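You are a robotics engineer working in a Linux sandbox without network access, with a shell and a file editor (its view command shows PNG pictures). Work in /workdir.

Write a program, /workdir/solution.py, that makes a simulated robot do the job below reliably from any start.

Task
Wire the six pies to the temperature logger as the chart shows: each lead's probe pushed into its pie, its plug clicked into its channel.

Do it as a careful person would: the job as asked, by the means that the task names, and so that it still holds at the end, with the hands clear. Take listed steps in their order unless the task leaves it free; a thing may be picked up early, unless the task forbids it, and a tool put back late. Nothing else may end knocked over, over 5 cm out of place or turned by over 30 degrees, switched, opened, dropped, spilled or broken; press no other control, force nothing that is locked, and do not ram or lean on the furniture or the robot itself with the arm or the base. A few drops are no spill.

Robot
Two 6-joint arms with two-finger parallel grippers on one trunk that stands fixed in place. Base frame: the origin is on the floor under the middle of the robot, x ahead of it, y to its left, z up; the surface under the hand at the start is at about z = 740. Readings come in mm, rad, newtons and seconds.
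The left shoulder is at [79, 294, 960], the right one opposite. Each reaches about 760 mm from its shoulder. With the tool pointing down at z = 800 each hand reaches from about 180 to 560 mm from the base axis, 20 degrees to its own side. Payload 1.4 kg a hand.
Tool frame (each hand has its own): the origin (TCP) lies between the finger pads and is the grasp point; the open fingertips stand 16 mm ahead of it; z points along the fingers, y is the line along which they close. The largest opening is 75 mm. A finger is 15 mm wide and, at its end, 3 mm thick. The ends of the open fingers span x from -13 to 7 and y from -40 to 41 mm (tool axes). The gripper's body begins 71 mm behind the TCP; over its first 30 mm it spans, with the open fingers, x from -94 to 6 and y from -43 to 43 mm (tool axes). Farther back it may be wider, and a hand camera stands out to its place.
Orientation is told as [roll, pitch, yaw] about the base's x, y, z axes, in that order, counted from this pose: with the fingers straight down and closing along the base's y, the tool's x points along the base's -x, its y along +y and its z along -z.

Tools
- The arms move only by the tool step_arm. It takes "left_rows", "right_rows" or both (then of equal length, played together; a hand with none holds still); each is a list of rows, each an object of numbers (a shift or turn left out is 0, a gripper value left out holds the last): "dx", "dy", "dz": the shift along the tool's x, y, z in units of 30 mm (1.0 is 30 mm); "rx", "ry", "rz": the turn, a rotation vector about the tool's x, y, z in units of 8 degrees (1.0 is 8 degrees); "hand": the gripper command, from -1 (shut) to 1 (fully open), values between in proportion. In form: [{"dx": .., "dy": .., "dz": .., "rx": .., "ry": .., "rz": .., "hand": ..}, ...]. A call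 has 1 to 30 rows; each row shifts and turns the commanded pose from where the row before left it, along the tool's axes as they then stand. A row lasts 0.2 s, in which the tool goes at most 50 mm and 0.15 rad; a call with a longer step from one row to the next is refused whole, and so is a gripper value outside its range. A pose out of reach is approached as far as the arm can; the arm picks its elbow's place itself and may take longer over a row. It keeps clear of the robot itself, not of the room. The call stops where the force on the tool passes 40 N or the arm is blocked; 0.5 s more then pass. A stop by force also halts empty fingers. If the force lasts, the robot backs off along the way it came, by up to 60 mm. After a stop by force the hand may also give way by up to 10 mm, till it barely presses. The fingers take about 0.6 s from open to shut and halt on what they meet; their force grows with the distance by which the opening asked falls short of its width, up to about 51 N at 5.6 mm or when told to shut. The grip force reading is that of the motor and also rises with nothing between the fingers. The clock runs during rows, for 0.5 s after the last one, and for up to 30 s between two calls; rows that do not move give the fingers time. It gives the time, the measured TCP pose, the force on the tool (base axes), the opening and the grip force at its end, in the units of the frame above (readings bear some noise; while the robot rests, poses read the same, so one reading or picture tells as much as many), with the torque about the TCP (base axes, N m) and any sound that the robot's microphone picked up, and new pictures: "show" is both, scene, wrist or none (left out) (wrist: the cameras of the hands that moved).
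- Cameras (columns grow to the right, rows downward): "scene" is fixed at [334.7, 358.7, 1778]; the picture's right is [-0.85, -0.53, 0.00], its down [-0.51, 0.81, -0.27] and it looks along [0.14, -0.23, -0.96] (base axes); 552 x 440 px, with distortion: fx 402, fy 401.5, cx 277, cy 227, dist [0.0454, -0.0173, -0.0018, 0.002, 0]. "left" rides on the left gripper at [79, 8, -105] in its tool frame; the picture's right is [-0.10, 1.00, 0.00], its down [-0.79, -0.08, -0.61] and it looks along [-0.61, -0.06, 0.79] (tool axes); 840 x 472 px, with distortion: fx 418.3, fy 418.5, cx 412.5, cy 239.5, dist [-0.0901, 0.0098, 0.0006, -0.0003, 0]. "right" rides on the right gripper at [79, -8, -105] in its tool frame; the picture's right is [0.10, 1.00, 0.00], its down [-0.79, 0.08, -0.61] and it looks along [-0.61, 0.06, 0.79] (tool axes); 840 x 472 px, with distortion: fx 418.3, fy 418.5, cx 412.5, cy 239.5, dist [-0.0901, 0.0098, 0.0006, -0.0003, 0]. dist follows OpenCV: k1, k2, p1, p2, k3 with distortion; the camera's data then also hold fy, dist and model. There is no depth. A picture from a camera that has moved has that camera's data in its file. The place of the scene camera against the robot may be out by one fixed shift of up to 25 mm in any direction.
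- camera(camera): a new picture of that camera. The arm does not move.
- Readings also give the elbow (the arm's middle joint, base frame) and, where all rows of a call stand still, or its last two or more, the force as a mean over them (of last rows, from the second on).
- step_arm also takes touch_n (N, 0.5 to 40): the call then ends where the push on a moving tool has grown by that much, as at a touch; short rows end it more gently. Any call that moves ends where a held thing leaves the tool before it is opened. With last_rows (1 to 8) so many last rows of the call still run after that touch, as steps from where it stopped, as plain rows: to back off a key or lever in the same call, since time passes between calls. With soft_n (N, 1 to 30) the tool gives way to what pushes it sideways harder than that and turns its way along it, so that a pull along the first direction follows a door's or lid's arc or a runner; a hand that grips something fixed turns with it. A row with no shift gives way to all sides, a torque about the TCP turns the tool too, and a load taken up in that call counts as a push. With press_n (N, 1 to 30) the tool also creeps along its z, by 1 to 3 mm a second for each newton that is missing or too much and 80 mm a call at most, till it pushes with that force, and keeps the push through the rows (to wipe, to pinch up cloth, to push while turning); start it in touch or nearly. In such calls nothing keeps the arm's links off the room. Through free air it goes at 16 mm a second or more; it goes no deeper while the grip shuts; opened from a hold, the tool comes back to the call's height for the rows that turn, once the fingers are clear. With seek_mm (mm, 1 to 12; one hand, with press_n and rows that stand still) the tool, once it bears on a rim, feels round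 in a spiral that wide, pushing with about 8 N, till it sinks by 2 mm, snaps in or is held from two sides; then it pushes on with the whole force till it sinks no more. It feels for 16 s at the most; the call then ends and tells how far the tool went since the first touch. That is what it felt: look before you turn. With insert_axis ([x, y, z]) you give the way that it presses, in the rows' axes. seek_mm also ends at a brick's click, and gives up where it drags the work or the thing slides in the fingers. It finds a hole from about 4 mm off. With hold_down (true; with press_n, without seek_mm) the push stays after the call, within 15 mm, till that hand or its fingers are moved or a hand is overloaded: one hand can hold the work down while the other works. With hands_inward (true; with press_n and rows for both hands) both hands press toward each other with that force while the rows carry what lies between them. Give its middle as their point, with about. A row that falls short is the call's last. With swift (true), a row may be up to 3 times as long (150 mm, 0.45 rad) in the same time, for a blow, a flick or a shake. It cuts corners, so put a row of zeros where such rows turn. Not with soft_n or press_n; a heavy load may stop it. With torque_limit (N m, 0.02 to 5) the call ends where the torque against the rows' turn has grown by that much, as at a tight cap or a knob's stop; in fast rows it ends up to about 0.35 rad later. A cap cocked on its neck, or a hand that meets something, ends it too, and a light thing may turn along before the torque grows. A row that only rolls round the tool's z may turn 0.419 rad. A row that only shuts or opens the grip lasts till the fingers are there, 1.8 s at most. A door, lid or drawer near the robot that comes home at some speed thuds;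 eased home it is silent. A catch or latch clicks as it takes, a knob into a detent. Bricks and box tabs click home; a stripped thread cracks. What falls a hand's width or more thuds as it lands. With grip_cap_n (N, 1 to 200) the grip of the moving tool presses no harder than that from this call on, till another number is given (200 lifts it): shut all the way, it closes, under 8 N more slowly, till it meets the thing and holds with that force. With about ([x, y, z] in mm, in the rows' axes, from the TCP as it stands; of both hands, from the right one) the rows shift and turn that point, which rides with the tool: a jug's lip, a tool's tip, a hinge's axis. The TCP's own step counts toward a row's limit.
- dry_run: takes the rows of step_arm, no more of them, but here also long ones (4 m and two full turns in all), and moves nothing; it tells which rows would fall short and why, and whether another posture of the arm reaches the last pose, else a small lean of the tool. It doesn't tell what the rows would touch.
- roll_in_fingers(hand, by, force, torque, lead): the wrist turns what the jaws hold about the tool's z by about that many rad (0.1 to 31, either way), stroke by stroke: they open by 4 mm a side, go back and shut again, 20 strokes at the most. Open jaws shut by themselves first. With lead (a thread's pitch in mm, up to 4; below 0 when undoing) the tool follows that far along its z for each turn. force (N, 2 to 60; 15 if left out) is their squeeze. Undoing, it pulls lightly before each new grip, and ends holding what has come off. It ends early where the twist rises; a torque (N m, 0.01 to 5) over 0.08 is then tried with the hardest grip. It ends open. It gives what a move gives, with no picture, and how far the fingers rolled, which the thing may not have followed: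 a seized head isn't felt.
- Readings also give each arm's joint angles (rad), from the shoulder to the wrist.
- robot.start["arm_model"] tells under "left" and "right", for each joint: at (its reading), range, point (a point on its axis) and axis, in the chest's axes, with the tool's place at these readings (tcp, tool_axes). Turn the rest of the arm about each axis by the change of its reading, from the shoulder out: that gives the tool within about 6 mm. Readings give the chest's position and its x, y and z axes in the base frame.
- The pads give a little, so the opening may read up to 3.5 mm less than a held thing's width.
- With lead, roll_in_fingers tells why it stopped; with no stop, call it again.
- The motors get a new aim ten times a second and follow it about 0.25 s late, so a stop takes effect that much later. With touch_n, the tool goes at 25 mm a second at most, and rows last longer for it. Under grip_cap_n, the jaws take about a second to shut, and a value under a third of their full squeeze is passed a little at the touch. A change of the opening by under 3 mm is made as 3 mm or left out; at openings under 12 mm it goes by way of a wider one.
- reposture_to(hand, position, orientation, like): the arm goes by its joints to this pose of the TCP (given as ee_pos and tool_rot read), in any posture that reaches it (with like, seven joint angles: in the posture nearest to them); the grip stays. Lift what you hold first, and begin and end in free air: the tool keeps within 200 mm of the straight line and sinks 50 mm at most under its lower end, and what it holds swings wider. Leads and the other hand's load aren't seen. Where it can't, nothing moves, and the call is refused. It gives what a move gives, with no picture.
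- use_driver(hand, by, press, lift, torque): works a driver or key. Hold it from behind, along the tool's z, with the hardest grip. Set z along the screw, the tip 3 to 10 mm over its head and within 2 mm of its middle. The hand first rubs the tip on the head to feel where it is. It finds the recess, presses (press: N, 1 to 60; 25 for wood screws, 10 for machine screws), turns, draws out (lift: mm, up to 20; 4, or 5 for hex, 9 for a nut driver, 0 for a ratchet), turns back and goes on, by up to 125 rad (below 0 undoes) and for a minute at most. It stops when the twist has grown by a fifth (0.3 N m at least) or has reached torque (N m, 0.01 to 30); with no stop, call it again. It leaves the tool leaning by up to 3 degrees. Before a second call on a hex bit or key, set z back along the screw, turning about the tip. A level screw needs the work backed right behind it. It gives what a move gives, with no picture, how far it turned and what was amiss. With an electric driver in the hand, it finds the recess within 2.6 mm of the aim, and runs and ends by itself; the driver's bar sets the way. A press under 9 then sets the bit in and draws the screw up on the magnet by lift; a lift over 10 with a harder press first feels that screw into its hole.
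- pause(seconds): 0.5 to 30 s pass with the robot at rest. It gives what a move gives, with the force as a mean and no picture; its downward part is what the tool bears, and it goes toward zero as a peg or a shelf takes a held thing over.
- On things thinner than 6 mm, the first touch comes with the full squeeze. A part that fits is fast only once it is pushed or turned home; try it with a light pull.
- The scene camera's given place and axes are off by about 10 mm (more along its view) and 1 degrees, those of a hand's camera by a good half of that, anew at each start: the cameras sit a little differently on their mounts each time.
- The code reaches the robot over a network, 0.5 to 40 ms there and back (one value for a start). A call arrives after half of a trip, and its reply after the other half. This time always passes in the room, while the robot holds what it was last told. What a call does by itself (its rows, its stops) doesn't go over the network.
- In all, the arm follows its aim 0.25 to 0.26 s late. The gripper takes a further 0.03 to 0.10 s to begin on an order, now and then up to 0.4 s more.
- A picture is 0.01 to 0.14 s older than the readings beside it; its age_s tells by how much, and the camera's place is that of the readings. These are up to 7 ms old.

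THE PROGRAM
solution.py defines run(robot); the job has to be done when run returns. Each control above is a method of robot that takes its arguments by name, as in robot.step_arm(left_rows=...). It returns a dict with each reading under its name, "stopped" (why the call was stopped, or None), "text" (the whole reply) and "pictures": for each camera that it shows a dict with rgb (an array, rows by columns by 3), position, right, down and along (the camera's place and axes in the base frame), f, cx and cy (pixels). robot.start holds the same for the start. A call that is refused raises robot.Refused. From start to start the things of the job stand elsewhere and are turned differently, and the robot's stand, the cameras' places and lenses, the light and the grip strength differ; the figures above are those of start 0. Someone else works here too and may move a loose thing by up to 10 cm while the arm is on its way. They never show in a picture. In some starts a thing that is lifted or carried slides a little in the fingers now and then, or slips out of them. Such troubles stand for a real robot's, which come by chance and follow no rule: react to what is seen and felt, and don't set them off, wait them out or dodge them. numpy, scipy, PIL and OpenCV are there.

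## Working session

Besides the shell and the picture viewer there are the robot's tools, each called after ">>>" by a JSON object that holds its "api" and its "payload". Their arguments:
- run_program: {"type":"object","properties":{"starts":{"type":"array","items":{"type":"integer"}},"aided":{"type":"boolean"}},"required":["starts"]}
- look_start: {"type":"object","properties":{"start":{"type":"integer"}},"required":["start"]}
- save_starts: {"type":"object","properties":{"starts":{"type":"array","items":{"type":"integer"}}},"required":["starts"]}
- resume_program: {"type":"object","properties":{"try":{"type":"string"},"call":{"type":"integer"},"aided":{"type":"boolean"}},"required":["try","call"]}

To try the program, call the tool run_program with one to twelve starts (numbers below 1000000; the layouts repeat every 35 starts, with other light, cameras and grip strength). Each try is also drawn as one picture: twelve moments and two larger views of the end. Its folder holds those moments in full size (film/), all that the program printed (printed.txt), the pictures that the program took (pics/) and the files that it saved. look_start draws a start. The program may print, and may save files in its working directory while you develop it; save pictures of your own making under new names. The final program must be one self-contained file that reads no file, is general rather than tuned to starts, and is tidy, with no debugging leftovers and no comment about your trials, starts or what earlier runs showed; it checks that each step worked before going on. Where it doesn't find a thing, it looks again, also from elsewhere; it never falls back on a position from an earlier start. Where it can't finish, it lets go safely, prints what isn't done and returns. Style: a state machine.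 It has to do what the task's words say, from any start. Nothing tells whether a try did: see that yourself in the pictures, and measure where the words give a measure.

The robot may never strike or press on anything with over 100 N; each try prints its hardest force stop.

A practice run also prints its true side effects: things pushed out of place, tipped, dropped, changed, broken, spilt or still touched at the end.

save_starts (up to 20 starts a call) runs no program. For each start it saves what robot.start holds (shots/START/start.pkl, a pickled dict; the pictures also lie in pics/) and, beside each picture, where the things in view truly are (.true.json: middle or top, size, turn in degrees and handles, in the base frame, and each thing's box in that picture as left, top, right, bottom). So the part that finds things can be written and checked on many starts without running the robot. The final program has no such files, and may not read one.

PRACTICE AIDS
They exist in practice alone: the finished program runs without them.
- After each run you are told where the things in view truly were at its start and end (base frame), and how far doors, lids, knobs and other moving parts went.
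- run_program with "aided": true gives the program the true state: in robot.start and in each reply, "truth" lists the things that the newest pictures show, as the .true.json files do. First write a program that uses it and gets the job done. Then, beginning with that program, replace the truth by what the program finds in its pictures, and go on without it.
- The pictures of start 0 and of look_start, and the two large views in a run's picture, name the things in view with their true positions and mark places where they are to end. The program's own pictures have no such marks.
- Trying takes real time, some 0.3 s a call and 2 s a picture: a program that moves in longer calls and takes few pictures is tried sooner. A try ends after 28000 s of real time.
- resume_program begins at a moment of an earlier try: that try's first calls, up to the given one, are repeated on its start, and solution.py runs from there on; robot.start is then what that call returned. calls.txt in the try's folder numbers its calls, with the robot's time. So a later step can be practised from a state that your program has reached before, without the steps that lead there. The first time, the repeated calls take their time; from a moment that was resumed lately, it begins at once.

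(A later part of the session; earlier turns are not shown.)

```bash
cd /workdir && cat dev/p1_geom.py dev/p2_arm.py
```

```text
import contextlib
import copy
import itertools

import cv2
import numpy as np
from scipy.optimize import least_squares
from scipy.spatial.transform import Rotation
import harness as H  # dev

# Lengths are in mm, in the base frame unless said otherwise.
TABLE_Z = 740.0
PIE_Z = 791.6                    # height of the pies' holes
SOCKET_Z = PIE_Z + 3.4           # height of the logger's top
PIE_PITCH, SOCKET_PITCH = 82.0, 36.0
PIE_GRID = PIE_PITCH * np.array([[x, y, 0] for x in (.5, -.5) for y in (1, 0, -1)])   # A..F
SOCKET_ROW = SOCKET_PITCH * np.array([[0, 2.5 - i, 0] for i in range(6)])             # 1..6
FINGERTIP = np.array([6.0, 1.5, 15.5])   # corner seen by the hand's camera, y beyond half the opening
FULL_OPENING = 75.0
UP = np.array([0.0, 0.0, 1.0])
FINGERS_DOWN = np.diag([-1.0, 1.0, -1.0])


# ---------------------------------------------------------------- geometry

def unit(v):
    v = np.asarray(v, float)
    return v / np.maximum(np.linalg.norm(v, axis=-1, keepdims=True), 1e-9)


def norm(v):
    return np.linalg.norm(v, axis=-1)


def rot(w):
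    """Rotation matrices of rotation vectors."""
    w = np.asarray(w, float)
    return Rotation.from_rotvec(w.reshape(-1, 3)).as_matrix().reshape(w.shape + (3,))


def rotvec(R):
    return Rotation.from_matrix(R.reshape(-1, 3, 3)).as_rotvec().reshape(R.shape[:-1])


def turn(R, v):
    return (R @ np.asarray(v, float)[..., None])[..., 0]


def inverse(R):
    return np.swapaxes(R, -1, -2)


def orthonormal(columns):
    u, _, v = np.linalg.svd(np.array(columns, float).T)
    return u @ v


def about_z(degrees):
    return rot(np.multiply.outer(np.radians(degrees), UP))


def about_y(degrees):
    return rot(np.multiply.outer(np.radians(degrees), [0, 1, 0]))


def leaning(yaw, tilt):
    """Tool axes with the fingers leaning from straight down toward the compass direction yaw."""
    return about_z(yaw) @ about_y(-np.asarray(tilt)) @ FINGERS_DOWN


def heading(v):
    return np.degrees(np.arctan2(v[..., 1], v[..., 0]))


def angle_between(a, b):
    return np.degrees(np.arccos(np.clip(np.sum(unit(a) * unit(b), -1), -1, 1)))


def placed(points, pose, z):
    """Points of a thing that stands at pose = (x, y, yaw) at height z."""
    return points @ about_z(pose[2]).T + [pose[0], pose[1], z]


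def plane_grid(x0, x1, y0, y1, z, step):
    x, y = np.meshgrid(np.arange(x0, x1, step), np.arange(y0, y1, step), indexing="ij")
    return np.stack([x, y, np.full(x.shape, float(z))], -1)


# ---------------------------------------------------------------- arm model

class Kinematics:
    """The nominal arm; every method works on stacks of postures."""

    def __init__(self, model, chest):
        self.used = [i for i, axis in enumerate(model["axis"]) if np.any(axis)]
        self.at = np.array(model["at"])[self.used]
        self.low, self.high = np.array(model["range"])[self.used].T
        self.points = np.array(model["point"])[self.used] + chest
        self.axes = unit(np.array(model["axis"])[self.used])
        self.tcp = np.array(model["tcp"]) + chest
        self.tool = orthonormal(model["tool_axes"])

    def forward(self, q):
        """TCP, tool axes, and a point on and the direction of each joint's axis."""
        q = np.asarray(q, float)
        turns = rot((q - self.at)[..., None] * self.axes)
        R = np.broadcast_to(np.eye(3), q.shape[:-1] + (3, 3))
        t = np.zeros(q.shape[:-1] + (3,))
        points, axes = [], []
        for k in range(6):
            points.append(R @ self.points[k] + t)
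            axes.append(R @ self.axes[k])
            R = R @ turns[..., k, :, :]
            t = points[-1] - R @ self.points[k]
        return R @ self.tcp + t, R @ self.tool, np.stack(points, -2), np.stack(axes, -2)

    def solve(self, p, R, start=None):
        """Joint angles for poses, and their distance (rad) from the limits: below 0 if out of reach."""
        shape = np.broadcast_shapes(np.shape(p)[:-1], np.shape(R)[:-2])
        q = np.broadcast_to(self.at if start is None else start, shape + (6,)).copy()
        weight = np.array([1, 1, 1, 200, 200, 200.0])
        for _ in range(30):
            now_p, now_R, points, axes = self.forward(q)
            error = np.concatenate([p - now_p, rotvec(R @ inverse(now_R))], -1) * weight
            if norm(error).max() < .03:
                break
            Jt = np.concatenate([np.cross(axes, now_p[..., None, :] - points), axes], -1) * weight
            step = np.linalg.solve(Jt @ inverse(Jt) + 30 * np.eye(6), Jt @ error[..., None])[..., 0]
            step /= np.maximum(1, np.abs(step).max(-1, keepdims=True) / .4)
            q = np.clip(q + step, self.low, self.high)
        room = np.minimum(q - self.low, self.high - q)
        room[..., 2] = np.minimum(room[..., 2], .5 * (q[..., 2] - .3))     # a stretched elbow is a limit too
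        return q, np.where(norm(error) < 1, room.min(-1), -.01 * norm(error))


class Posture:
    """What the error model needs to know of joint angles q, last moved in the given directions."""

    MIDDLE = np.array([.5, .5, 1.3, 1.1, 1.57, 0])

    def __init__(self, kin, q, direction):
        p, R, self.points, self.axes = kin.forward(q)
        P, A = self.points, self.axes
        masses = [(1.0, (P[..., 1, :] + P[..., 2, :]) / 2), (.9, (P[..., 2, :] + P[..., 3, :]) / 2),
                  (.4, P[..., 4, :]), (.4, P[..., 5, :]), (.7, p + R @ [-40, 0, -90])]
        torque = np.zeros(np.shape(q))
        for link, (mass, centre) in enumerate(masses):
            moment = np.cross(centre[..., None, :] - P, -9.81e-3 * mass * UP)
            torque += np.sum(moment * A, -1) * (np.arange(6) <= link + 1)
        d = q - self.MIDDLE
        self.terms = np.stack([np.ones_like(d), d, np.sin(2 * d), np.cos(2 * d), torque,
                               np.tanh(torque / .1), direction + 0 * d], -2)
        along = np.stack([np.broadcast_to([1.0, 0, 0], p.shape), A[..., 0, :], unit(P[..., 2, :] - P[..., 1, :]),
                          A[..., 4, :], A[..., 3, :], A[..., 4, :]], -2)
        self.across = np.stack([along, np.cross(A, along)], -3)


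class Errors:
    """How the true arm and its camera differ from their readings; a vector with a prior.

    It holds the camera's mount, a shift of the arm's base, each joint's angle error as a sum
    of the terms of Posture, and the skew of each joint's axis. Angles are in degrees."""

    MEAN = np.concatenate([np.zeros(9), np.zeros(24), [0, 0, .3, .3, 0, 0], [0, .05, 0, .1, .05, .05],
                           [-.11, -.04, 0, -.03, -.08, -.02], np.zeros(12)])
    SPREAD = np.concatenate([[7, 7, 9, .9, .9, .9, 1.5, 1.5, 1.5], [2] * 6, [.9] * 6, [.3] * 12,
                             [.01, .2, .3, .6, .5, .3], [.01, .1, .1, .2, .25, .4], [.04] * 6, [.4] * 12])

    def __init__(self, values):
        self.values = values

    @property
    def strain(self):
        """How unlikely such errors are: the sum of their squares, each in units of its spread."""
        return np.sum(((self.values - self.MEAN) / self.SPREAD) ** 2)

    def correct(self, posture, p, R):
        """True pose of something on the hand that is read at (p, R)."""
        x = self.values
        angle = np.sum(posture.terms * x[9:51].reshape(7, 6), -2)
        skew = np.sum(posture.across * x[51:].reshape(2, 6, 1), -3)
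        turns = rot(np.radians(posture.axes * angle[..., None] + skew))
        for k in range(5, -1, -1):
            pivot = posture.points[..., k, :]
            p, R = pivot + turn(turns[..., k, :, :], p - pivot), turns[..., k, :, :] @ R
        return p + x[6:9], R

    def mounted(self, p, R):
        """Pose of the camera that is said to be at (p, R), as it really sits on its mount."""
        return p + R @ self.values[:3], R @ rot(np.radians(self.values[3:6]))


# ---------------------------------------------------------------- pictures

class View:
    """A picture with its camera's lens and pose (pos, and R with the columns right, down, along)."""

    def __init__(self, picture):
        self.rgb = picture["rgb"]
        self.focal = np.array([picture["f"], picture.get("fy", picture["f"])])
        self.centre = np.array([picture["cx"], picture["cy"]])
        self.dist = np.array(picture.get("dist", np.zeros(5)), float)
        self.pos = np.array(picture["position"], float)
        self.R = orthonormal([picture["right"], picture["down"], picture["along"]])

    def pixels(self, local):
        z = np.maximum(local[..., 2], 1e-3)
        x, y = local[..., 0] / z, local[..., 1] / z
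        r2 = np.minimum(x * x + y * y, 2.5)
        k1, k2, p1, p2, k3 = self.dist
        gain = 1 + r2 * (k1 + r2 * (k2 + r2 * k3))
        return np.stack([x * gain + 2 * p1 * x * y + p2 * (r2 + 2 * x * x),
                         y * gain + p1 * (r2 + 2 * y * y) + 2 * p2 * x * y], -1) * self.focal + self.centre

    def project(self, points):
        return self.pixels((np.asarray(points, float) - self.pos) @ self.R)

    def inside(self, uv, border=1):
        size = np.array(self.rgb.shape[1::-1])
        return np.all((uv >= border) & (uv <= size - 1 - border), -1)

    def rays(self, uv):
        K = np.array([[self.focal[0], 0, self.centre[0]], [0, self.focal[1], self.centre[1]], [0, 0, 1]])
        xy = cv2.undistortPoints(np.array(uv, float).reshape(-1, 1, 2), K, self.dist).reshape(-1, 2)
        return unit(np.c_[xy, np.ones(len(xy))] @ self.R.T).reshape(np.shape(uv)[:-1] + (3,))

    def on_plane(self, uv, z):
        rays = self.rays(uv)
        return self.pos + rays * ((z - self.pos[2]) / rays[..., 2])[..., None]

    def sample(self, points, image=None):
        """The picture's values at a 2-D array of points, and which of them are in view."""
        uv = self.project(points).astype(np.float32)
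        image = self.rgb if image is None else image
        return cv2.remap(image, uv[..., 0], uv[..., 1], cv2.INTER_LINEAR), self.inside(uv)


def silhouette(view, parts):
    """Where a picture shows convex parts, given by their corners."""
    mask = np.zeros(view.rgb.shape[:2], np.uint8)
    for corners in parts:
        if np.min((corners - view.pos) @ view.R[:, 2]) > 5:
            cv2.fillConvexPoly(mask, cv2.convexHull(np.int32(np.round(view.project(corners)))), 1)
    return mask


def box_corners(low, high):
    return np.array(list(itertools.product(*zip(low, high))), float)


def box_distance(points, low, high):
    """Distance of points from a box; below 0 inside it."""
    outside = np.maximum(low - points, points - high)
    return norm(np.maximum(outside, 0)) + np.minimum(outside.max(-1), 0)


def ring_kernel(inner, outer):
    n = int(outer) + 1
    radius = np.hypot(*np.mgrid[-n:n + 1, -n:n + 1])
    return ((radius >= inner) & (radius <= outer)).astype(np.uint8)


def find_holes(view, kind, middle, half):
    """Pixels of the round holes of pies (grey on crust) or sockets (dark on white) in a patch."""
    step = .7
    z = PIE_Z if kind == "pie" else SOCKET_Z
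    grid = plane_grid(middle[0] - half[0], middle[0] + half[0], middle[1] - half[1], middle[1] + half[1], z, step)
    image, seen = view.sample(grid)
    red, green, blue = cv2.split(cv2.GaussianBlur(image.astype(np.float32) + 3, (0, 0), .6 / step))
    warmth = (red - blue) / (red + blue)
    if kind == "pie":
        level, fits, kernel = red - blue, seen & (warmth > .2), ring_kernel(4.8 / step, 8 / step)
    else:
        level, fits, kernel = green, seen & (warmth < .22) & (green > 45), ring_kernel(5.3 / step, 6.3 / step)
    around = cv2.erode(level * fits, kernel)
    score = (around - level) / np.maximum(cv2.dilate(level, kernel), 5) * (around > 8)
    n = int(4.5 / step)
    offsets = np.stack(np.mgrid[-n:n + 1, -n:n + 1], -1)
    holes = []
    for i, j in np.argwhere((score == cv2.dilate(score, np.ones((11, 11)))) & (score > .2)):
        if n <= i < score.shape[0] - n and n <= j < score.shape[1] - n:
            depth = (around[i, j] - level[i - n:i + n + 1, j - n:j + n + 1]) / (around[i, j] - level[i, j])
            weight = np.clip(depth - .25, 0, .5) * (norm(offsets) <= n)
            if 2 * step * np.sqrt(np.sum(weight > .25) / np.pi) > 2.9:
                holes.append(grid[i, j] + np.r_[step * np.tensordot(weight, offsets) / weight.sum(), 0])
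    return view.project(np.reshape(holes, (-1, 3)))


def match_pattern(model, found, reach, warp, tolerance):
    """Pairs {model index: found index} under the best shift (up to reach) and turn or scale (up to warp)."""
    model, found = model[:, 0] + 1j * model[:, 1], found[:, 0] + 1j * found[:, 1]
    best, pairs = 0, {}
    for i, j in itertools.combinations(range(len(model)), 2):
        factor = (found[:, None] - found[None]) / (model[i] - model[j])
        for a, b in np.argwhere(np.abs(factor - 1) < warp):
            moved = (model - model[i]) * factor[a, b] + found[a]
            shift = abs(moved.mean() - model.mean())
            gaps = np.abs(moved[:, None] - found[None])
            near = gaps.min(1) < tolerance
            score = near.sum() - gaps.min(1)[near].sum() / tolerance / 3 - .4 * shift / reach
            if shift < reach and score > best:
                best, pairs = score, {k: gaps[k].argmin() for k in np.flatnonzero(near)}
    return pairs


def find_fingertip(rgb, guess):
    """Pixel of the tip of a dark finger that points up the picture near guess, or None."""
    x0, y0 = int(guess[0]) - 50, int(guess[1]) - 55
    patch = cv2.GaussianBlur(rgb[y0:y0 + 135, x0:x0 + 100].astype(np.float32), (0, 0), .7).max(-1)
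    patch = cv2.resize(patch, None, fx=4, fy=4, interpolation=cv2.INTER_CUBIC)
    dark, light = np.percentile(patch[-120:], 12), np.median(patch[:240])
    mask = cv2.morphologyEx((patch < .55 * dark + .45 * light).astype(np.uint8), cv2.MORPH_OPEN, np.ones((7, 7)))
    count, labels, stats, _ = cv2.connectedComponentsWithStats(mask)
    rooted = [i for i in range(1, count) if stats[i, 1] + stats[i, 3] == mask.shape[0]]
    if not rooted or light < 1.8 * dark:
        return None
    mask = labels == max(rooted, key=lambda i: stats[i, 4])
    top = np.argmax(mask.sum(1) >= 12)
    if not 8 <= top < len(mask) - 140:
        return None
    labels = cv2.connectedComponents(np.uint8(mask[top:top + 141]))[1]
    wedge = labels == labels[0].max()
    widths = wedge[::20].sum(1) / 4          # they grow steadily on a finger, but not on a lead or its end
    if not (8 < widths[2] < 21 and 14 < widths[5] < 40 and np.diff(widths).min() > .4):
        return None
    column = np.nonzero(wedge[8:20])[1].mean()
    return np.array([x0, y0]) + (np.array([column, top]) + .5) / 4 - .5


# ---------------------------------------------------------------- the arms

STIFFNESS = np.array([80.0, 80, 80, 12, 10, 10])                 # of the joints, N m/rad
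STICKING = np.radians([.22, .33, .18, .25, .2, .25])              # how far each joint trails its aim
MOST_WOUND = .31                                                  # a joint much farther from its aim counts as blocked
# The controller keeps these spheres round the left hand (centre in its tool frame, radius) out of these boxes.
< truncated lines 336-429 >
...  swing = rotvec(R0.T @ R1)
            n = max(1, int(np.ceil(max(norm(p1 - p0) / step, norm(swing) / min(.13, step / 150)))))
            share = np.arange(1, n + 1)[:, None] / n
            ps, Rs = p0 + share * (p1 - p0), R0 @ rot(share * swing)
            if n > 2 and self.kin.solve(ps, Rs, q0 + share * (q1 - q0))[1].min() < .005:
                share = np.arange(1, 2 * n + 1)[:, None] / (2 * n)
                ps, Rs = self.kin.forward(q0 + share * (q1 - q0))[:2]
                ps[-1], Rs[-1] = p1, R1
            poses += zip(ps, Rs)
            p0, R0, q0 = p1, R1, q1
        return poses

    def in_short_steps(self, poses):
        """The poses to command, with more between them where a row would be too long."""
        steps = []
        for (p0, R0), (p1, R1) in zip([self.commanded] + poses, poses):
            swing = rotvec(R0.T @ R1)
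            n = int(max(norm(p1 - p0) / 46, norm(swing) / .14)) + 1
            steps += [(p0 + k / n * (p1 - p0), R0 @ rot(k / n * swing)) for k in range(1, n + 1)]
        return steps

    def rows(self, poses, opening=None):
        """Rows of step_arm that lead through poses to command."""
        rows = []
        for p, R in poses:
            p0, R0 = self.commanded
            values = np.r_[(p - p0) @ R0 / 30, np.degrees(rotvec(R0.T @ R)) / 8]
            rows.append(dict(zip(("dx", "dy", "dz", "rx", "ry", "rz"), map(float, values))))
            if opening is not None:
                rows[-1]["hand"] = min(2 * opening / FULL_OPENING - 1, 1.0)
            self.commanded = p, R
        return rows

    def move(self, *waypoints, step=44.0, opening=None, **options):
        return self.rig.drive({self: self.path(waypoints, step)}, opening, **options)

    def get_in_step(self):
        """Command the present aim outright, so that the rows start from a known one again."""
        p, R = self.commanded
        angles = Rotation.from_matrix(R @ FINGERS_DOWN).as_euler("xyz")
        like = np.insert(self.q, 2, 0)
        with contextlib.suppress(self.rig.robot.Refused):
            self.read(self.rig.robot.reposture_to(hand=self.name, position=p.tolist(), orientation=angles.tolist(), like=like.tolist()))
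            self.in_step = True
        H.log("in step", self.name, self.read_pose[0] - p)  # dev

    def joints_for(self, pose):
        return self.kin.solve(*pose, self.q)[0]

    def learn_sag(self, way, trust):
        """Note how far the joints hang from their aims, having last moved the given way (-1 to 1)."""
        trailing = self.joints_for(self.commanded) - self.joints_for(self.read_pose)
        self.sag = self.sag + trust * (trailing - STICKING * way - self.sag)

    def reading_near(self, p, R):
        """The pose that will be read at a true pose nearby."""
        now_p, now_R = self.pose
        return self.read_pose[0] + p - now_p, R @ now_R.T @ self.read_pose[1]

    def nudge(self, p, R, free=True, step=10.0):
        """A short move to a true pose that allows for the joints' sag and friction."""
        q, goal = self.joints_for(self.read_pose), self.joints_for(self.reading_near(p, R))
        way = np.sign(goal - q) * (np.abs(goal - q) > .0005)
        distance = norm(p - self.pose[0])
        if distance > 60:
            raise Trouble("the %s arm has not followed its commands" % self.name)
        shares = np.r_[np.linspace(0, 1, 2 + int(distance / step))[1:], 1]
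        aims = q + shares[:, None] * (goal - q) + self.sag + STICKING * way
        reply = self.rig.drive({self: list(zip(*self.kin.forward(aims)[:2]))}, contact=True)
        if free and not reply["stopped"]:
            self.learn_sag(way, .5 * np.abs(way))
        H.log("nudge", self.name, f"asked {distance:.1f} left", p - self.pose[0], "F", self.force)  # dev
        return reply

    def settle(self, p, R, tolerance=.6, rounds=3):
        """Bring the tool close to a true pose nearby."""
        for _ in range(rounds):
            if norm(self.pose[0] - p) > tolerance:
                self.nudge(p, R)

    def pushing(self, q, force, point, wrist=1.0):
        """The pose to command for a push at a point of the tool, at joint angles q; the wrist does this share of its part."""
        p, R, points, axes = self.kin.forward(q)
        torques = turn(np.cross(axes, ((p + turn(R, point))[..., None, :] - points) / 1000), force)
        wound = torques / STIFFNESS * np.repeat([1, wrist], 3)
        return self.kin.forward(q + self.sag + wound / np.maximum(np.abs(wound).max(-1, keepdims=True) / MOST_WOUND, 1))[:2]

    def press(self, read_pose, forces, point=np.zeros(3)):
        """Command the tool to stay at a read pose, or pass through several, and push with one force after the other.

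        Such a command lies far beyond the tool, and must not be one that the controller would cut short."""
        q = self.joints_for(read_pose)
        if q.ndim > 1:
            q = q + STICKING * np.tanh(np.diff(q, axis=0, prepend=[self.joints_for(self.read_pose)]) / .0005)
        for wrist, share in ((1, 1), (.85, 1), (.7, 1), (.5, 1), (.25, 1), (.5, .8), (.5, .6), (.5, .4)):
            poses = list(zip(*self.pushing(q, share * np.asarray(forces), point, wrist)))
            if not np.any(forces) or self.accepts(poses):
                if wrist < 1: H.log("wrist", wrist, share)  # dev
                return self.rig.drive({self: poses}, contact=True)
        raise Trouble("the %s arm has no room to push" % self.name)

    def relax(self):
        """Stop pushing on whatever the tool touches."""
        self.press(self.read_pose, np.zeros((2, 3)))
        if norm(self.force) > 10 or not self.in_step:
            self.get_in_step()

    def stay(self, rows=1, opening=None, **options):
        return self.rig.drive({self: [self.commanded] * rows}, opening, contact=True, **options)

    def view(self, picture):
        view = View(picture)
        view.arm, view.q, view.direction = self, self.q, self.direction
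        view.width, view.read_pose = self.width, (view.pos, view.R)
        view.wood, view.mount = self.wood, self.camera_mount
        self.locate(view)
        return view

    def locate(self, view):
        posture = Posture(self.kin, view.q, view.direction)
        view.pos, view.R = self.errors.correct(posture, *self.errors.mounted(*view.read_pose))

    def look(self):
        reply = self.rig.robot.camera(camera=self.name)
        view = self.view(reply["pictures"][self.name])
        H.seen(view)  # dev
        return view

    def measure_fingertips(self, view):
        p, R = self.camera_mount
        for sign in (-1, 1):
            point = (FINGERTIP + [0, view.width / 2, 0]) * [1, sign, 1]
            pixel = find_fingertip(view.rgb, view.pixels((point - p) @ R))
            if pixel is not None:
                self.fingertips.append((point, pixel))


class Rig:
    """Both arms, and the tin and the logger by which they are calibrated."""

    def __init__(self, robot):
        self.robot = robot
        self.arms = self.left, self.right = Arm(self, "left"), Arm(self, "right")
        self.lens = View(robot.start["pictures"]["left"])
        self.tin = self.logger = None        # x, y, yaw
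        self.tops = None
        self.standing = set()                # the holes in which ends stand
        self.snapped = False                 # whether a snap has been heard since this was cleared

    def other(self, arm):
        return self.right if arm is self.left else self.left

    def drive(self, paths, opening=None, contact=False, resume=True, **options):
        """Play paths of one or both arms; the last call's reply.

        Unless contact is meant, a stop is Trouble, and a call that ends early for another reason is resumed once."""
        before = {arm: arm.commanded for arm in paths}
        paths = {arm: arm.in_short_steps(path) for arm, path in paths.items()}
        count = min(max(map(len, paths.values())), 30)
        rows = {arm.name + "_rows": arm.rows((path + path[-1:] * count)[:count], opening) for arm, path in paths.items()}
        reply = self.robot.step_arm(**rows, **options)
        for arm in self.arms:
            arm.read(reply)
        self.snapped |= "snap" in reply["text"]
        rest, fell_short = {}, False
        for arm, path in paths.items():
            (p, R), played = arm.read_pose, [before[arm]] + path[:count]
            gaps = [max(norm(p - aim_p), 220 * norm(rotvec(R.T @ aim_R))) for aim_p, aim_R in played]
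            rest[arm] = path[count:]
            arm.in_step &= arm.name + " hand out of reach" not in reply["text"]
            if reply["stopped"] or not contact and gaps[-1] > 20:
                H.log("RESYNC", arm.name, reply["stopped"], p - played[-1][0], [l for l in reply["text"].split("\n") if "[" not in l and "width" not in l and "force:" not in l])  # dev
                arm.commanded, arm.in_step, arm.sag = arm.read_pose, False, arm.sag * bool(reply["stopped"])
                rest[arm], fell_short = path[np.argmin(gaps):] * resume, True
            elif not contact:
                way = np.tanh((arm.joints_for(played[-1]) - arm.joints_for(played[-2])) / STICKING)
                arm.learn_sag(way, float(np.abs(way).max() > .5))
        if reply["stopped"] and not contact:
            raise Trouble(reply["stopped"])
        rest = {arm: path for arm, path in rest.items() if path and not reply["stopped"]}
        return self.drive(rest, opening, contact, resume and not fell_short, **options) if rest else reply

    @property
    def holes(self):
        """Pies A to F, then sockets 1 to 6."""
        return self.holes_at(self.tin, self.logger)

    @staticmethod
    def holes_at(tin, logger):
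        return np.vstack([placed(PIE_GRID, tin, PIE_Z), placed(SOCKET_ROW, logger, SOCKET_Z)])

    def boxes(self):
        """Pose, lowest and highest corner of the tin, its pies, the logger and the chart behind it."""
        return [(self.tin, [-96, -128, TABLE_Z], [81, 128, 777]), (self.tin, [-74, -115, 777], [74, 115, 795]),
                (self.logger, [-30, -123, TABLE_Z], [60, 123, SOCKET_Z]), (self.logger, [85, -165, TABLE_Z], [150, 165, 950])]

    def clearance(self, points):
        """Distance of points from the boxes and the standing ends; below 0 inside them."""
        distances = []
        for hole in self.holes[list(self.standing)]:
            offset = points - hole
            offset[..., 2] = np.maximum(offset[..., 2] - 42, 0)
            distances.append(norm(offset) - BODY_RADIUS)
        for pose, low, high in self.boxes():
            distances.append(box_distance((points - [pose[0], pose[1], 0]) @ about_z(pose[2]), low, high))
        return np.min(distances, 0)

    def calibrate(self):
        """Fit both arms' errors and the places of tin and logger to everything that was measured."""
        size = len(Errors.MEAN)
        data = []
        for arm in self.arms:
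            views = arm.sightings
            seen = [(i, k, uv) for i, view in enumerate(views) for k, uv in view.holes.items()]
            stack = lambda get: np.array([get(view) for view in views])
            posture = Posture(arm.kin, stack(lambda v: v.q), stack(lambda v: v.direction)) if views else None
            data.append((posture, stack(lambda v: v.read_pose[0]), stack(lambda v: v.read_pose[1]),
                         [np.array(c) for c in zip(*seen)], [np.array(c) for c in zip(*arm.fingertips)]))
        places = np.r_[self.tin, self.logger]

        def misfit(x, which):
            posture, p, R, seen, tips = data[which]
            scaled = x[6 + which * size:][:size]
            errors, parts = Errors(Errors.MEAN + scaled * Errors.SPREAD), [np.zeros((0, 2))]
            if seen:
                p, R = errors.correct(posture, *errors.mounted(p, R))
                index, hole, uv = seen
                points = self.holes_at(x[:3], x[3:6])[hole]
                parts.append((self.lens.pixels(turn(inverse(R[index]), points - p[index])) - uv) / .7)
            if tips:
                p, R = errors.mounted(*self.arms[which].mount)
                parts.append((self.lens.pixels((tips[0] - p) @ R) - tips[1]) / .5)
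            return np.r_[np.vstack(parts).ravel(), scaled]

        x = np.concatenate([places] + [(arm.errors.values - Errors.MEAN) / Errors.SPREAD for arm in self.arms])
        for _ in range(8):
            normal, gradient = np.diag(np.r_[np.full(6, 1e-3), np.zeros(2 * size)]), np.zeros(len(x))
            for which in (0, 1):
                free = np.r_[:6, 6 + which * size:6 + (which + 1) * size]
                r = misfit(x, which)
                J = np.array([misfit(x + 1e-3 * (np.arange(len(x)) == k), which) - r for k in free]) / 1e-3
                trust = np.r_[1 / (1 + r[:-size] ** 2 / 16), np.ones(size)]
                normal[np.ix_(free, free)] += J * trust @ J.T
                gradient[free] += J * trust @ r
            step = np.linalg.solve(normal, gradient)
            x = x - step
            if np.abs(step).max() < .05:
                break
        self.tin, self.logger = x[:3], x[3:6]
        for which, arm in enumerate(self.arms):
            arm.errors = Errors(Errors.MEAN + x[6 + which * size:][:size] * Errors.SPREAD)
            for view in arm.sightings:
                arm.locate(view)

    def fit_view(self, view, points, pixels, spread=(30, 6)):
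        """Correct a view's pose by known points; the largest misfit in pixels."""
        p, R = view.pos, view.R

        def misfit(x):
            view.pos, view.R = p + x[:3], rot(np.radians(x[3:])) @ R
            return np.r_[(view.project(points) - pixels).ravel() / .3, x / np.repeat(spread, 3)]

        misfit(least_squares(misfit, np.zeros(6)).x)
        return norm(view.project(points) - pixels).max()

    def row_is_known(self):
        return any(max(view.holes) > 5 for arm in self.arms for view in arm.sightings)

    def identify_holes(self, view, reach, warp):
        """Set view.holes = {index in self.holes: pixel} for the holes that the view shows.

        A part of the row of sockets counts only where it cannot be mistaken for another part."""
        holes, view.holes = self.holes, {}
        for first, kind, half in ((0, "pie", (85, 115)), (6, "socket", (45, 110))):
            pattern, pairs = holes[first:first + 6], {}
            pixels = find_holes(view, kind, pattern.mean(0), np.add(half, max(reach, 25)))
            if len(pixels) >= 3:
                pairs = match_pattern(pattern, view.on_plane(pixels, pattern[0, 2]), reach, warp, 3 + 30 * warp)
            if len(pairs) >= (3 if kind == "pie" or reach < SOCKET_PITCH / 2 else 6):
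                view.holes.update({first + k: pixels[j] for k, j in pairs.items()})
                self.fit_view(view, holes[list(view.holes)], np.array(list(view.holes.values())))
                reach = 14
            reach = reach if self.row_is_known() else 60
        return view.holes
```

```bash
cd /workdir && sed -n 1,110p dev/p2_arm.py
```

```text
# ---------------------------------------------------------------- the arms

STIFFNESS = np.array([80.0, 80, 80, 12, 10, 10])                 # of the joints, N m/rad
STICKING = np.radians([.22, .33, .18, .25, .2, .25])              # how far each joint trails its aim
MOST_WOUND = .31                                                  # a joint much farther from its aim counts as blocked
# The controller keeps these spheres round the left hand (centre in its tool frame, radius) out of these boxes.
HAND_SPHERES = np.array([[76, 14, -132, 46], [-30, 20, -65, 75], [-30, -20, -65, 75], [-12, 49, -187, 28],
                         [-12, -49, -187, 28], [4, 38, -4, 34], [4, -38, -4, 34]], float)
FRAME_BOXES = np.array([[[-500, -420, 0], [142, 420, 845]], [[-500, 266, 0], [89, 334, 983]]], float)


class Trouble(Exception):
    """A step did not work."""


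def room_from_frame(p, R, side):
    """How far a hand stays from the robot's own frame, with 200 mm counted like a radian of a joint's room."""
    mirror = [1, side, 1]
    centres = (p[..., None, :] + (HAND_SPHERES[:, :3] * mirror) @ inverse(R)) * mirror
    gaps = np.minimum(*(box_distance(centres, *box) for box in FRAME_BOXES)) - HAND_SPHERES[:, 3]
    return (gaps.min(-1) - 4) / 200


class Arm:
    """One arm. Poses (p, R) are true ones; read and commanded poses are in the motors' terms."""

    def __init__(self, rig, name):
        start = rig.robot.start
        self.rig, self.name = rig, name
        self.side = 1 if name == "left" else -1
        self.kin = Kinematics(start["arm_model"][name], np.array(start["chest position"]))
        self.base = self.kin.points[0]
        self.errors = Errors(Errors.MEAN.copy())
        self.direction = np.zeros(6)
        self.turning_point = None
        self.sag = np.zeros(6)
        self.read(start)
        self.commanded, self.in_step = self.read_pose, True     # in_step: whether the commanded pose is known exactly
        camera = View(start["pictures"][name])
        p, R = self.read_pose
        self.mount = (camera.pos - p) @ R, R.T @ camera.R
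        self.wood = wood_colour(camera.rgb)
        self.fingertips = []          # (point in the tool frame, pixel)
        self.sightings = []           # views in which holes were measured

    def read(self, reply):
        name = self.name
        self.q = np.array(reply[name + "_joint angles"])[self.kin.used]
        R = Rotation.from_euler("xyz", reply[name + "_tool_rot"]).as_matrix() @ FINGERS_DOWN
        self.read_pose = np.array(reply[name + "_ee_pos"], float), R
        self.force = np.array(reply[name + "_force"], float)
        self.torque = np.array(reply[name + "_ft_torque"], float)
        self.width, self.squeeze = reply[name + "_width"], reply[name + "_gripper_force"]
        if self.turning_point is None:
            self.turning_point = self.q
        travel = self.q - self.turning_point
        self.direction = np.clip(self.direction + np.where(np.abs(travel) > .004, travel / .006, 0), -1, 1)
        self.turning_point = np.where(np.abs(travel) > .004, self.q, self.turning_point)

    @property
    def pose(self):
        return self.errors.correct(Posture(self.kin, self.q, self.direction), *self.read_pose)

    @property
    def camera_mount(self):
        """The camera's true place and axes in the tool frame."""
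        return self.errors.mounted(*self.mount)

    def reading_for(self, p, R):
        """Pose to command, joint angles and room to the limits for true poses."""
        aim_p, aim_R, q = np.asarray(p, float), R, self.q
        for _ in range(3):
            q, _ = self.kin.solve(aim_p, aim_R, q)
            direction = np.clip(self.direction + (q - self.q) / .006, -1, 1)
            true_p, true_R = self.errors.correct(Posture(self.kin, q, direction), aim_p, aim_R)
            aim_p, aim_R = aim_p + p - true_p, R @ inverse(true_R) @ aim_R
        q, room = self.kin.solve(aim_p, aim_R, q)
        return aim_p, aim_R, q, np.minimum(room, room_from_frame(aim_p, aim_R, self.side))

    def room(self, p, R):
        return self.reading_for(p, R)[3]

    def accepts(self, poses):
        """Whether the controller would take the tool through some poses to command."""
        commanded = self.commanded
        rows = self.rows(poses)
        self.commanded = commanded
        return "fall short" not in self.rig.robot.dry_run(**{self.name + "_rows": rows})["text"]

    def reaches(self, *poses):
        return self.accepts([self.reading_for(*pose)[:2] for pose in poses])

    def path(self, waypoints, step=44.0):
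        """Poses to command, a row apart, through true waypoints: straight, or by the joints where they must."""
        poses, (p0, R0), q0 = [], self.commanded, self.q
        for p, R in waypoints:
            p1, R1, q1, room = self.reading_for(p, R)
            if room < 0:
                raise Trouble("a pose is out of the %s arm's reach" % self.name)
            swing = rotvec(R0.T @ R1)
            n = max(1, int(np.ceil(max(norm(p1 - p0) / step, norm(swing) / min(.13, step / 150)))))
            share = np.arange(1, n + 1)[:, None] / n
            ps, Rs = p0 + share * (p1 - p0), R0 @ rot(share * swing)
            if n > 2 and self.kin.solve(ps, Rs, q0 + share * (q1 - q0))[1].min() < .005:
                share = np.arange(1, 2 * n + 1)[:, None] / (2 * n)
                ps, Rs = self.kin.forward(q0 + share * (q1 - q0))[:2]
                ps[-1], Rs[-1] = p1, R1
            poses += zip(ps, Rs)
```

```bash
cd /workdir && cat dev/p3_ends.py
```

```text
# ---------------------------------------------------------------- the leads' ends in pictures

# Logarithms of red/green and blue/green, less those of the table's wood.
TINTS = {"wood": (0, 0), "crust": (.3, -.35), "grey": (-.17, .36), "red": (.85, .3), "green": (-.9, -.13),
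         "blue": (-.6, 1.0), "purple": (.4, 1.35)}
BODY_RADIUS = 5.9
BODY_LENGTH = {"plug": 27.6, "probe": 33.6}
GRIP_TO_FRONT = {kind: length - 3.2 for kind, length in BODY_LENGTH.items()}
PIN_LENGTH = {"plug": 14.0, "probe": 32.0}
PIN_RADIUS = {"plug": 1.75, "probe": 1.5}
AXIS_Z = TABLE_Z + BODY_RADIUS           # height of the axis of an end that lies on the table


def wood_colour(rgb):
    pixels = rgb[::4, ::4].reshape(-1, 3) + 1.0
    red, blue = np.log(pixels[:, [0, 2]] / pixels[:, [1]]).T
    wood = (red > .05) & (red < .5) & (blue < -.3) & (blue > -.8) & (pixels[:, 1] > 45)
    return np.median(pixels[wood], 0) if wood.sum() > 500 else None


def against_wood(image, wood):
    """Logarithms of a picture's colours less those of the wood nearby, so that shade drops out."""
    ratio = np.log((image + 3) / np.float32(wood + 3))
    small = ratio[::4, ::4]
    weight = np.float32((norm(small[..., [0, 2]] - small[..., [1]]) < .17) & (small[..., 1] > -1.5))[..., None]
    sums = cv2.GaussianBlur(np.dstack([small * weight, weight]), (0, 0), 3.5)
    return ratio - cv2.resize(sums[..., :3] / (sums[..., 3:] + .01), image.shape[1::-1])


def ramp(x):
    return np.clip(x + .5, 0, 1)


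def hand_parts(width):
    """Corners of the convex parts of a gripper in its tool frame: both fingers and the body."""
    finger = np.array([[6, 0, 16], [6, 3.5, 16], [-4, 0, 16], [-4, 3.5, 16], [6, 0, -75], [6, 31, -55],
                       [6, 31, -75], [-80, 0, -58], [-70, 34, -50], [-60, 34, -75]]) + [0, width / 2, 0]
    return [finger, finger * [1, -1, 1], box_corners((-94, -60, -100), (0, 60, -57))]


def in_tool_frame(view):
    """The view with its camera's pose given in the frame of the hand that carries it."""
    view = copy.copy(view)
    view.pos, view.R = view.mount
    return view


def own_hand(view):
    """The parts of the hand that carries the camera, in the frame in which the view's pose is given."""
    p, R = view.mount
    return [view.pos + (part - p) @ R @ view.R.T for part in hand_parts(view.width)]


class End:
    """A probe or plug: the middle of its body's front face, and the direction in which its pin points."""

    def __init__(self, kind, front, axis):
        self.kind, self.front, self.axis = kind, front, axis

    def along(self, distance):
        return self.front + np.multiply.outer(distance, self.axis)

    @property
    def tip(self):
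        return self.along(PIN_LENGTH[self.kind])

    @property
    def middle(self):
        return self.along(-BODY_LENGTH[self.kind] / 2)

    @property
    def grip(self):
        return self.along(-GRIP_TO_FRONT[self.kind])

    @property
    def raised(self):
        """How much higher its middle is than when it lies level, if it rests on the table with its rear up."""
        sine, half = -self.axis[..., 2], BODY_LENGTH[self.kind] / 2
        cosine = np.sqrt(1 - sine ** 2)
        on_tip = (half + PIN_LENGTH[self.kind]) * sine + PIN_RADIUS[self.kind] * cosine
        return np.maximum(half * sine + BODY_RADIUS * cosine, on_tip) - BODY_RADIUS

    @property
    def lifted(self):
        """The same for the place where it is gripped."""
        return self.grip[2] - self.middle[2] + self.raised

    @property
    def hangs(self):
        return self.lifted > 15

    def carried(self, p, R):
        """This end, given in the frame (p, R), in the base frame."""
        return End(self.kind, p + turn(R, self.front), turn(R, self.axis))

    def strip(self, view, along, across):
        """Points beside the axis, as a camera sees it."""
        points = self.along(along)
        return points + np.asarray(across)[..., None] * unit(np.cross(points - view.pos, self.axis))


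def outline_of(kind):
    """Rows of: along, across, radius by which it bulges along, outward along and across, weight."""
    length, pin, r = BODY_LENGTH[kind], PIN_LENGTH[kind], BODY_RADIUS
    half = [(s, r, 0, 0, 1, 1) for s in np.linspace(2.5 - length, -2, 9)]
    half += [(0, t, np.sqrt((r - .3) ** 2 - t * t), 1, .2, 1.5) for t in (2.8, 3.5, 4.2)]
    half += [(-length, t, -np.sqrt((r - .3) ** 2 - t * t), -1, .2, 2.5) for t in (4.3, 4.8)]
    half += [(-length - s, 3.7 - .105 * s, 0, 0, 1, 1) for s in (4.5, 6.5, 8.5)]
    half += [(s, PIN_RADIUS[kind], 0, 0, 1, .7) for s in np.linspace(5, pin - 5, 5)] + [(pin - .3, .3, 0, 1, 0, .5)]
    return np.vstack([half, np.array(half) * [1, -1, 1, 1, -1, 1]])


OUTLINES = {kind: outline_of(kind) for kind in BODY_LENGTH}


class Sight:
    """A view in which ends of one colour are sought, leaving out what lies behind the given convex parts.

    An end is sought among those that place(x) gives for stacks of parameters x, scaled to about a mm.
    Of its outline, only what lies less than `back` behind the front face is used."""

    def __init__(self, view, colour, hidden=(), back=50.0):
        self.view, self.back = view, back
        self.pale = colour == "white"        # its shaded end face is as dim as the table, so only its side shows
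        self.image = cv2.GaussianBlur(view.rgb.astype(np.float32), (0, 0), .7)
        self.logs = np.log(self.image + 15) @ np.float32(2 * np.eye(3) - 1 / 3)     # tints count double
        ratio = against_wood(self.image, view.wood)
        tint, brightness = ratio[..., [0, 2]] - ratio[..., [1]], ratio.mean(-1)
        distance = {name: norm(tint - np.float32(centre)) for name, centre in TINTS.items()}

        def share(*names):
            nearest = lambda inside: np.min([d for name, d in distance.items() if (name in names) == inside], 0)
            return ramp((nearest(False) - nearest(True)) / .3)

        self.neutral, self.warm = share("grey", "wood", "crust"), share("wood", "crust")
        if colour == "white":
            self.own = share("grey") * ramp((brightness - .1) / .2)
        elif colour == "black":
            sheen = 2.6 * np.clip(tint[..., 1] - tint[..., 0], 0, .52) ** 2
            self.own = share("grey", "wood") * ramp((sheen - .72 - brightness) / .2)
        else:
            self.own = share(colour)
        self.bare = self.warm * ramp((brightness + .65) / .25) * ramp((.4 - brightness) / .2)
        self.ratio = ratio  # dev
        self.shown = 1 - np.float32(silhouette(view, hidden))
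        self.layers = np.dstack([self.logs, self.own])

    def table(self, kind):
        return OUTLINES[kind][OUTLINES[kind][:, 0] > -self.back]

    def outline(self, end):
        """Points of the outline of a stack of ends, their outward directions, and their weights where in view."""
        along, across, bulge, out_along, out_across, weight = self.table(end.kind).T[..., None]
        axis = end.axis[:, None]
        points = end.front[:, None] + along * axis
        rays = unit(points - self.view.pos)
        sideways = np.cross(rays, axis)
        if self.pale:
            bulge = np.where(np.sum(rays * axis, -1, keepdims=True) < 0, -np.abs(bulge), bulge)
        sine = np.clip(norm(sideways), .35, 1)[..., None]
        points = points + (bulge * np.sqrt(1 - sine ** 2) * axis + across * sideways) / sine
        shown, seen = self.view.sample(points, self.shown)
        return points, (out_along * axis + out_across * sideways) / sine, weight[:, 0] * shown * seen

    def quality(self, end):
        """How well the picture shows the outlines of a stack of ends, from 0 to 1, and the share of them in view."""
        points, outward, weight = self.outline(end)
        table = self.table(end.kind)
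        inner, outer = (self.view.sample(points + sign * outward, self.layers)[0] for sign in (-1, 1))
        body, side = table[:, 0] < 0, np.int32(table[:, 1] > 0)
        votes = weight[:, None] * (body & (side == [[0], [1]])) + 1e-6
        paint = (votes @ inner / votes.sum(-1, keepdims=True))[:, side]
        unlike = lambda a, b: 1 - 1 / (1 + np.sum((a - b)[..., :3] ** 2, -1) / .12)
        edge = unlike(inner, outer)
        painted = np.maximum(unlike(outer, paint) - unlike(inner, paint), inner[..., 3] - outer[..., 3])
        value = np.where(table[:, 0] <= 0, (edge + painted) * (.3 + .2 * inner[..., 3]), edge)
        seen = weight.sum(1) / table[:, 5].sum()
        return np.sum(value * weight, 1) / table[:, 5].sum() / (.7 * seen + .3), seen

    def search(self, place, spans):
        """The best parameters on a grid of unit steps, and their quality."""
        trials = np.array(list(itertools.product(*[np.arange(-n, n + 1.0) for n in spans])))
        scores = self.quality(place(trials))[0] - .03 * np.sum((trials / np.maximum(spans, 1)) ** 2, 1)
        return trials[scores.argmax()], scores.max()

    def refine(self, place, x, spread):
        """The end near place(x) whose outline lies on the picture's edges; spread is how far from 0 x may be."""
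        for reach in (1.4, 1.0, .8):
            points, outward, weight = (part[0] for part in self.outline(place(x[None])))
            steps = np.linspace(-reach, reach, 15)
            profile = self.view.sample(points[:, None] + steps[:, None] * outward[:, None], self.image)[0]
            slope = norm(np.gradient(profile, steps, axis=1)) ** 4 + 1e-3
            edges = self.view.project(points + (slope @ steps / slope.sum(1))[:, None] * outward)
            normals = self.view.project(points + outward) - self.view.project(points)
            normals *= (np.sqrt(weight) * np.minimum(slope.max(1) ** .25 / 30, 1) / .15 / norm(normals) ** 2)[:, None]
            for _ in range(3):
                trials = x + .01 * np.eye(len(x) + 1, len(x), -1)
                r = np.sum((self.view.project(self.outline(place(trials))[0]) - edges) * normals, -1)
                J, trust = (r[1:] - r[0]) / .01, 1 / (1 + r[0] ** 2 / 4)
                prior = 1 / np.square(spread)
                x = x - np.linalg.solve(J * trust @ J.T + np.diag(prior), J * trust @ r[0] + prior * x)
        stack = place(x[None])
        end = End(stack.kind, stack.front[0], stack.axis[0])
        end.quality, end.seen = (value[0] for value in self.quality(stack))
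        end.eye = self.view.pos
        return end

    def band(self, end, layer, first, last, across):
        """A layer's values in rows across the axis, from first to last along it; rows out of view are left out."""
        points = end.strip(self.view, np.arange(first, last)[:, None], [across])
        shown, seen = self.view.sample(points, self.shown)
        seen = (seen & (shown > .5)).all(1)
        return self.view.sample(points, layer)[0][seen if seen.mean() > .5 else seen & False]

    def needle(self, end, first, last):
        """How clearly a thin colourless line runs along the axis ahead of the body, from 0 to 1; NaN if hidden."""
        across = [-3.6, -1.2, -.6, 0, .6, 1.2, 3.6]
        band, neutral, warm = (self.band(end, layer, first, last, across) for layer in (self.logs, self.neutral, self.warm))
        band = band[(neutral.min(1) > .5) & (warm.max(1) > .5)]
        contrast = norm(band[:, 1:-1, None] - band[:, None, [0, -1]]).min(2).max(1)
        return ramp((np.median(contrast) - .26) / .24) if len(band) > 2 else np.nan

    def pointing(self, end):
        """Above 0 if what is ahead of the body differs more from it in colour than what is behind it."""
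        length = BODY_LENGTH[end.kind]
        bands = [self.band(end, self.logs, first, first + 7, [-1, 0, 1]) for first in (5, -length / 2 - 3, -length - 11)]
        if min(map(len, bands)) == 0:
            return np.nan
        ahead, body, behind = (np.median(band.max(1), 0) for band in bands)
        return np.tanh(norm(ahead - body) - norm(behind - body))


def level_end(kind, middle, yaw):
    """Placing of an end that lies level: along, across, and turned in steps of 4 degrees."""
    def place(x):
        axis = about_z(yaw + 4 * x[:, 2])[..., 0]
        return End(kind, middle + x[:, :2] @ about_z(yaw).T[:2] + axis * BODY_LENGTH[kind] / 2, axis)
    return place


def pitched_end(kind, middle, yaw, eye, pitch):
    """Placing as in level_end, but with the rear held up by a pitch and steps of 6 degrees, on the same line of sight."""
    def place(x):
        level = level_end(kind, middle, yaw)(x)
        axis = (about_z(heading(level.axis)) @ about_y(np.maximum(pitch + 6 * x[:, 3], 0)))[..., 0]
        toward = eye - level.middle
        centre = level.middle + toward * (End(kind, level.front, axis).raised / toward[:, 2])[:, None]
        return End(kind, centre + axis * BODY_LENGTH[kind] / 2, axis)
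    return place


def likely_bodies(sight, middle, half):
    """Middles and directions of the blobs in a patch that have the size of an end's body."""
    grid = plane_grid(middle[0] - half[0], middle[0] + half[0], middle[1] - half[1], middle[1] + half[1], AXIS_Z, 1.5)
    own, seen = sight.view.sample(grid, sight.own * sight.shown)
    offsets = 1.5 * np.stack(np.mgrid[-13:14, -13:14], -1)
    yaws, responses = np.arange(0, 180, 12), []
    for yaw in yaws:
        along, across = np.moveaxis(offsets @ about_z(yaw)[:2, :2], -1, 0)
        strips = [(np.abs(along) < 17) & (np.abs(across - at) < width) for at, width in ((0, 5), (-10, 2), (10, 2))]
        inner, *sides = (cv2.filter2D(own * seen, -1, strip / strip.sum()) for strip in strips)
        responses.append(inner - .45 * np.sum(sides, 0))
    best = np.max(responses, 0)
    for _ in range(6):
        peak = np.unravel_index(best.argmax(), best.shape)
        if best[peak] < .4:
            return
        yaw = yaws[np.argmax([response[peak] for response in responses])]
        yield grid[peak], yaw
        best[np.all(np.abs((grid - grid[peak]) @ about_z(yaw)) < [34, 9, 1], -1)] = 0


def end_at(sight, kinds, pitched, middle, yaw):
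    """The end that best explains a blob, with its score and whether its kind and direction are sure; or None."""
    fits = []
    for kind, flip in itertools.product(kinds, (0, 180)):
        place = pitched_end(kind, middle, yaw + flip, sight.view.pos, 24) if pitched else level_end(kind, middle, yaw + flip)
        spans = (9, 3, 5, 4) if pitched else (9, 3, 3)
        end = sight.refine(place, sight.search(place, spans)[0], np.full(len(spans), 9.0))
        signs = np.array([sight.needle(end, 5, 11), sight.pointing(end), sight.needle(end, 17, 30) - .5])
        end.score = end.quality + np.nan_to_num(signs) @ [.1, .25, .3 if kind == "probe" else -.3]
        end.told = np.isfinite(signs[1:1 + len(kinds)]).all()
        fits.append(end)
    end, second = sorted(fits, key=lambda end: -end.score)[:2]
    across = sight.band(end, sight.own, 3 - BODY_LENGTH[end.kind], -2, [-10, -4, -2, 0, 2, 4, 10])
    across = across.mean(0) if len(across) else np.zeros(7)
    end.filled = np.sort(across[1:6])[2] - .35 * across[[0, 6]].sum()
    end.lead = end.score - second.score
    end.sure = end.lead > (.08 if end.told else .25) and end.seen > .7 and end.quality > .45
    return end if end.score > .5 and end.quality > .33 and end.filled > .5 else None


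def lying_ends(sight, kinds, middle, half, pitched=False):
    """The ends that lie in a patch, level or perhaps pitched, the clearest first."""
    ends = filter(None, (end_at(sight, kinds, pitched, *blob) for blob in likely_bodies(sight, middle, half)))
    ends = sorted(ends, key=lambda end: -end.score)
    return [end for k, end in enumerate(ends) if all(norm(end.middle - other.middle) > 11 for other in ends[:k])]


def near_held(held):
    """Placing near a held end, in the tool frame: along it, across it, toward a finger, swung and skewed."""
    sideways = np.array([0.0, 1, 0])
    across = unit(np.cross(sideways, held.axis))

    def place(x):
        axis = unit(about_y(2 * x[:, 3]) @ held.axis + .04 * x[:, 4:] * sideways)
        return End(held.kind, held.grip + x[:, :3] @ [held.axis, across, sideways] + GRIP_TO_FRONT[held.kind] * axis, axis)
    return place
```

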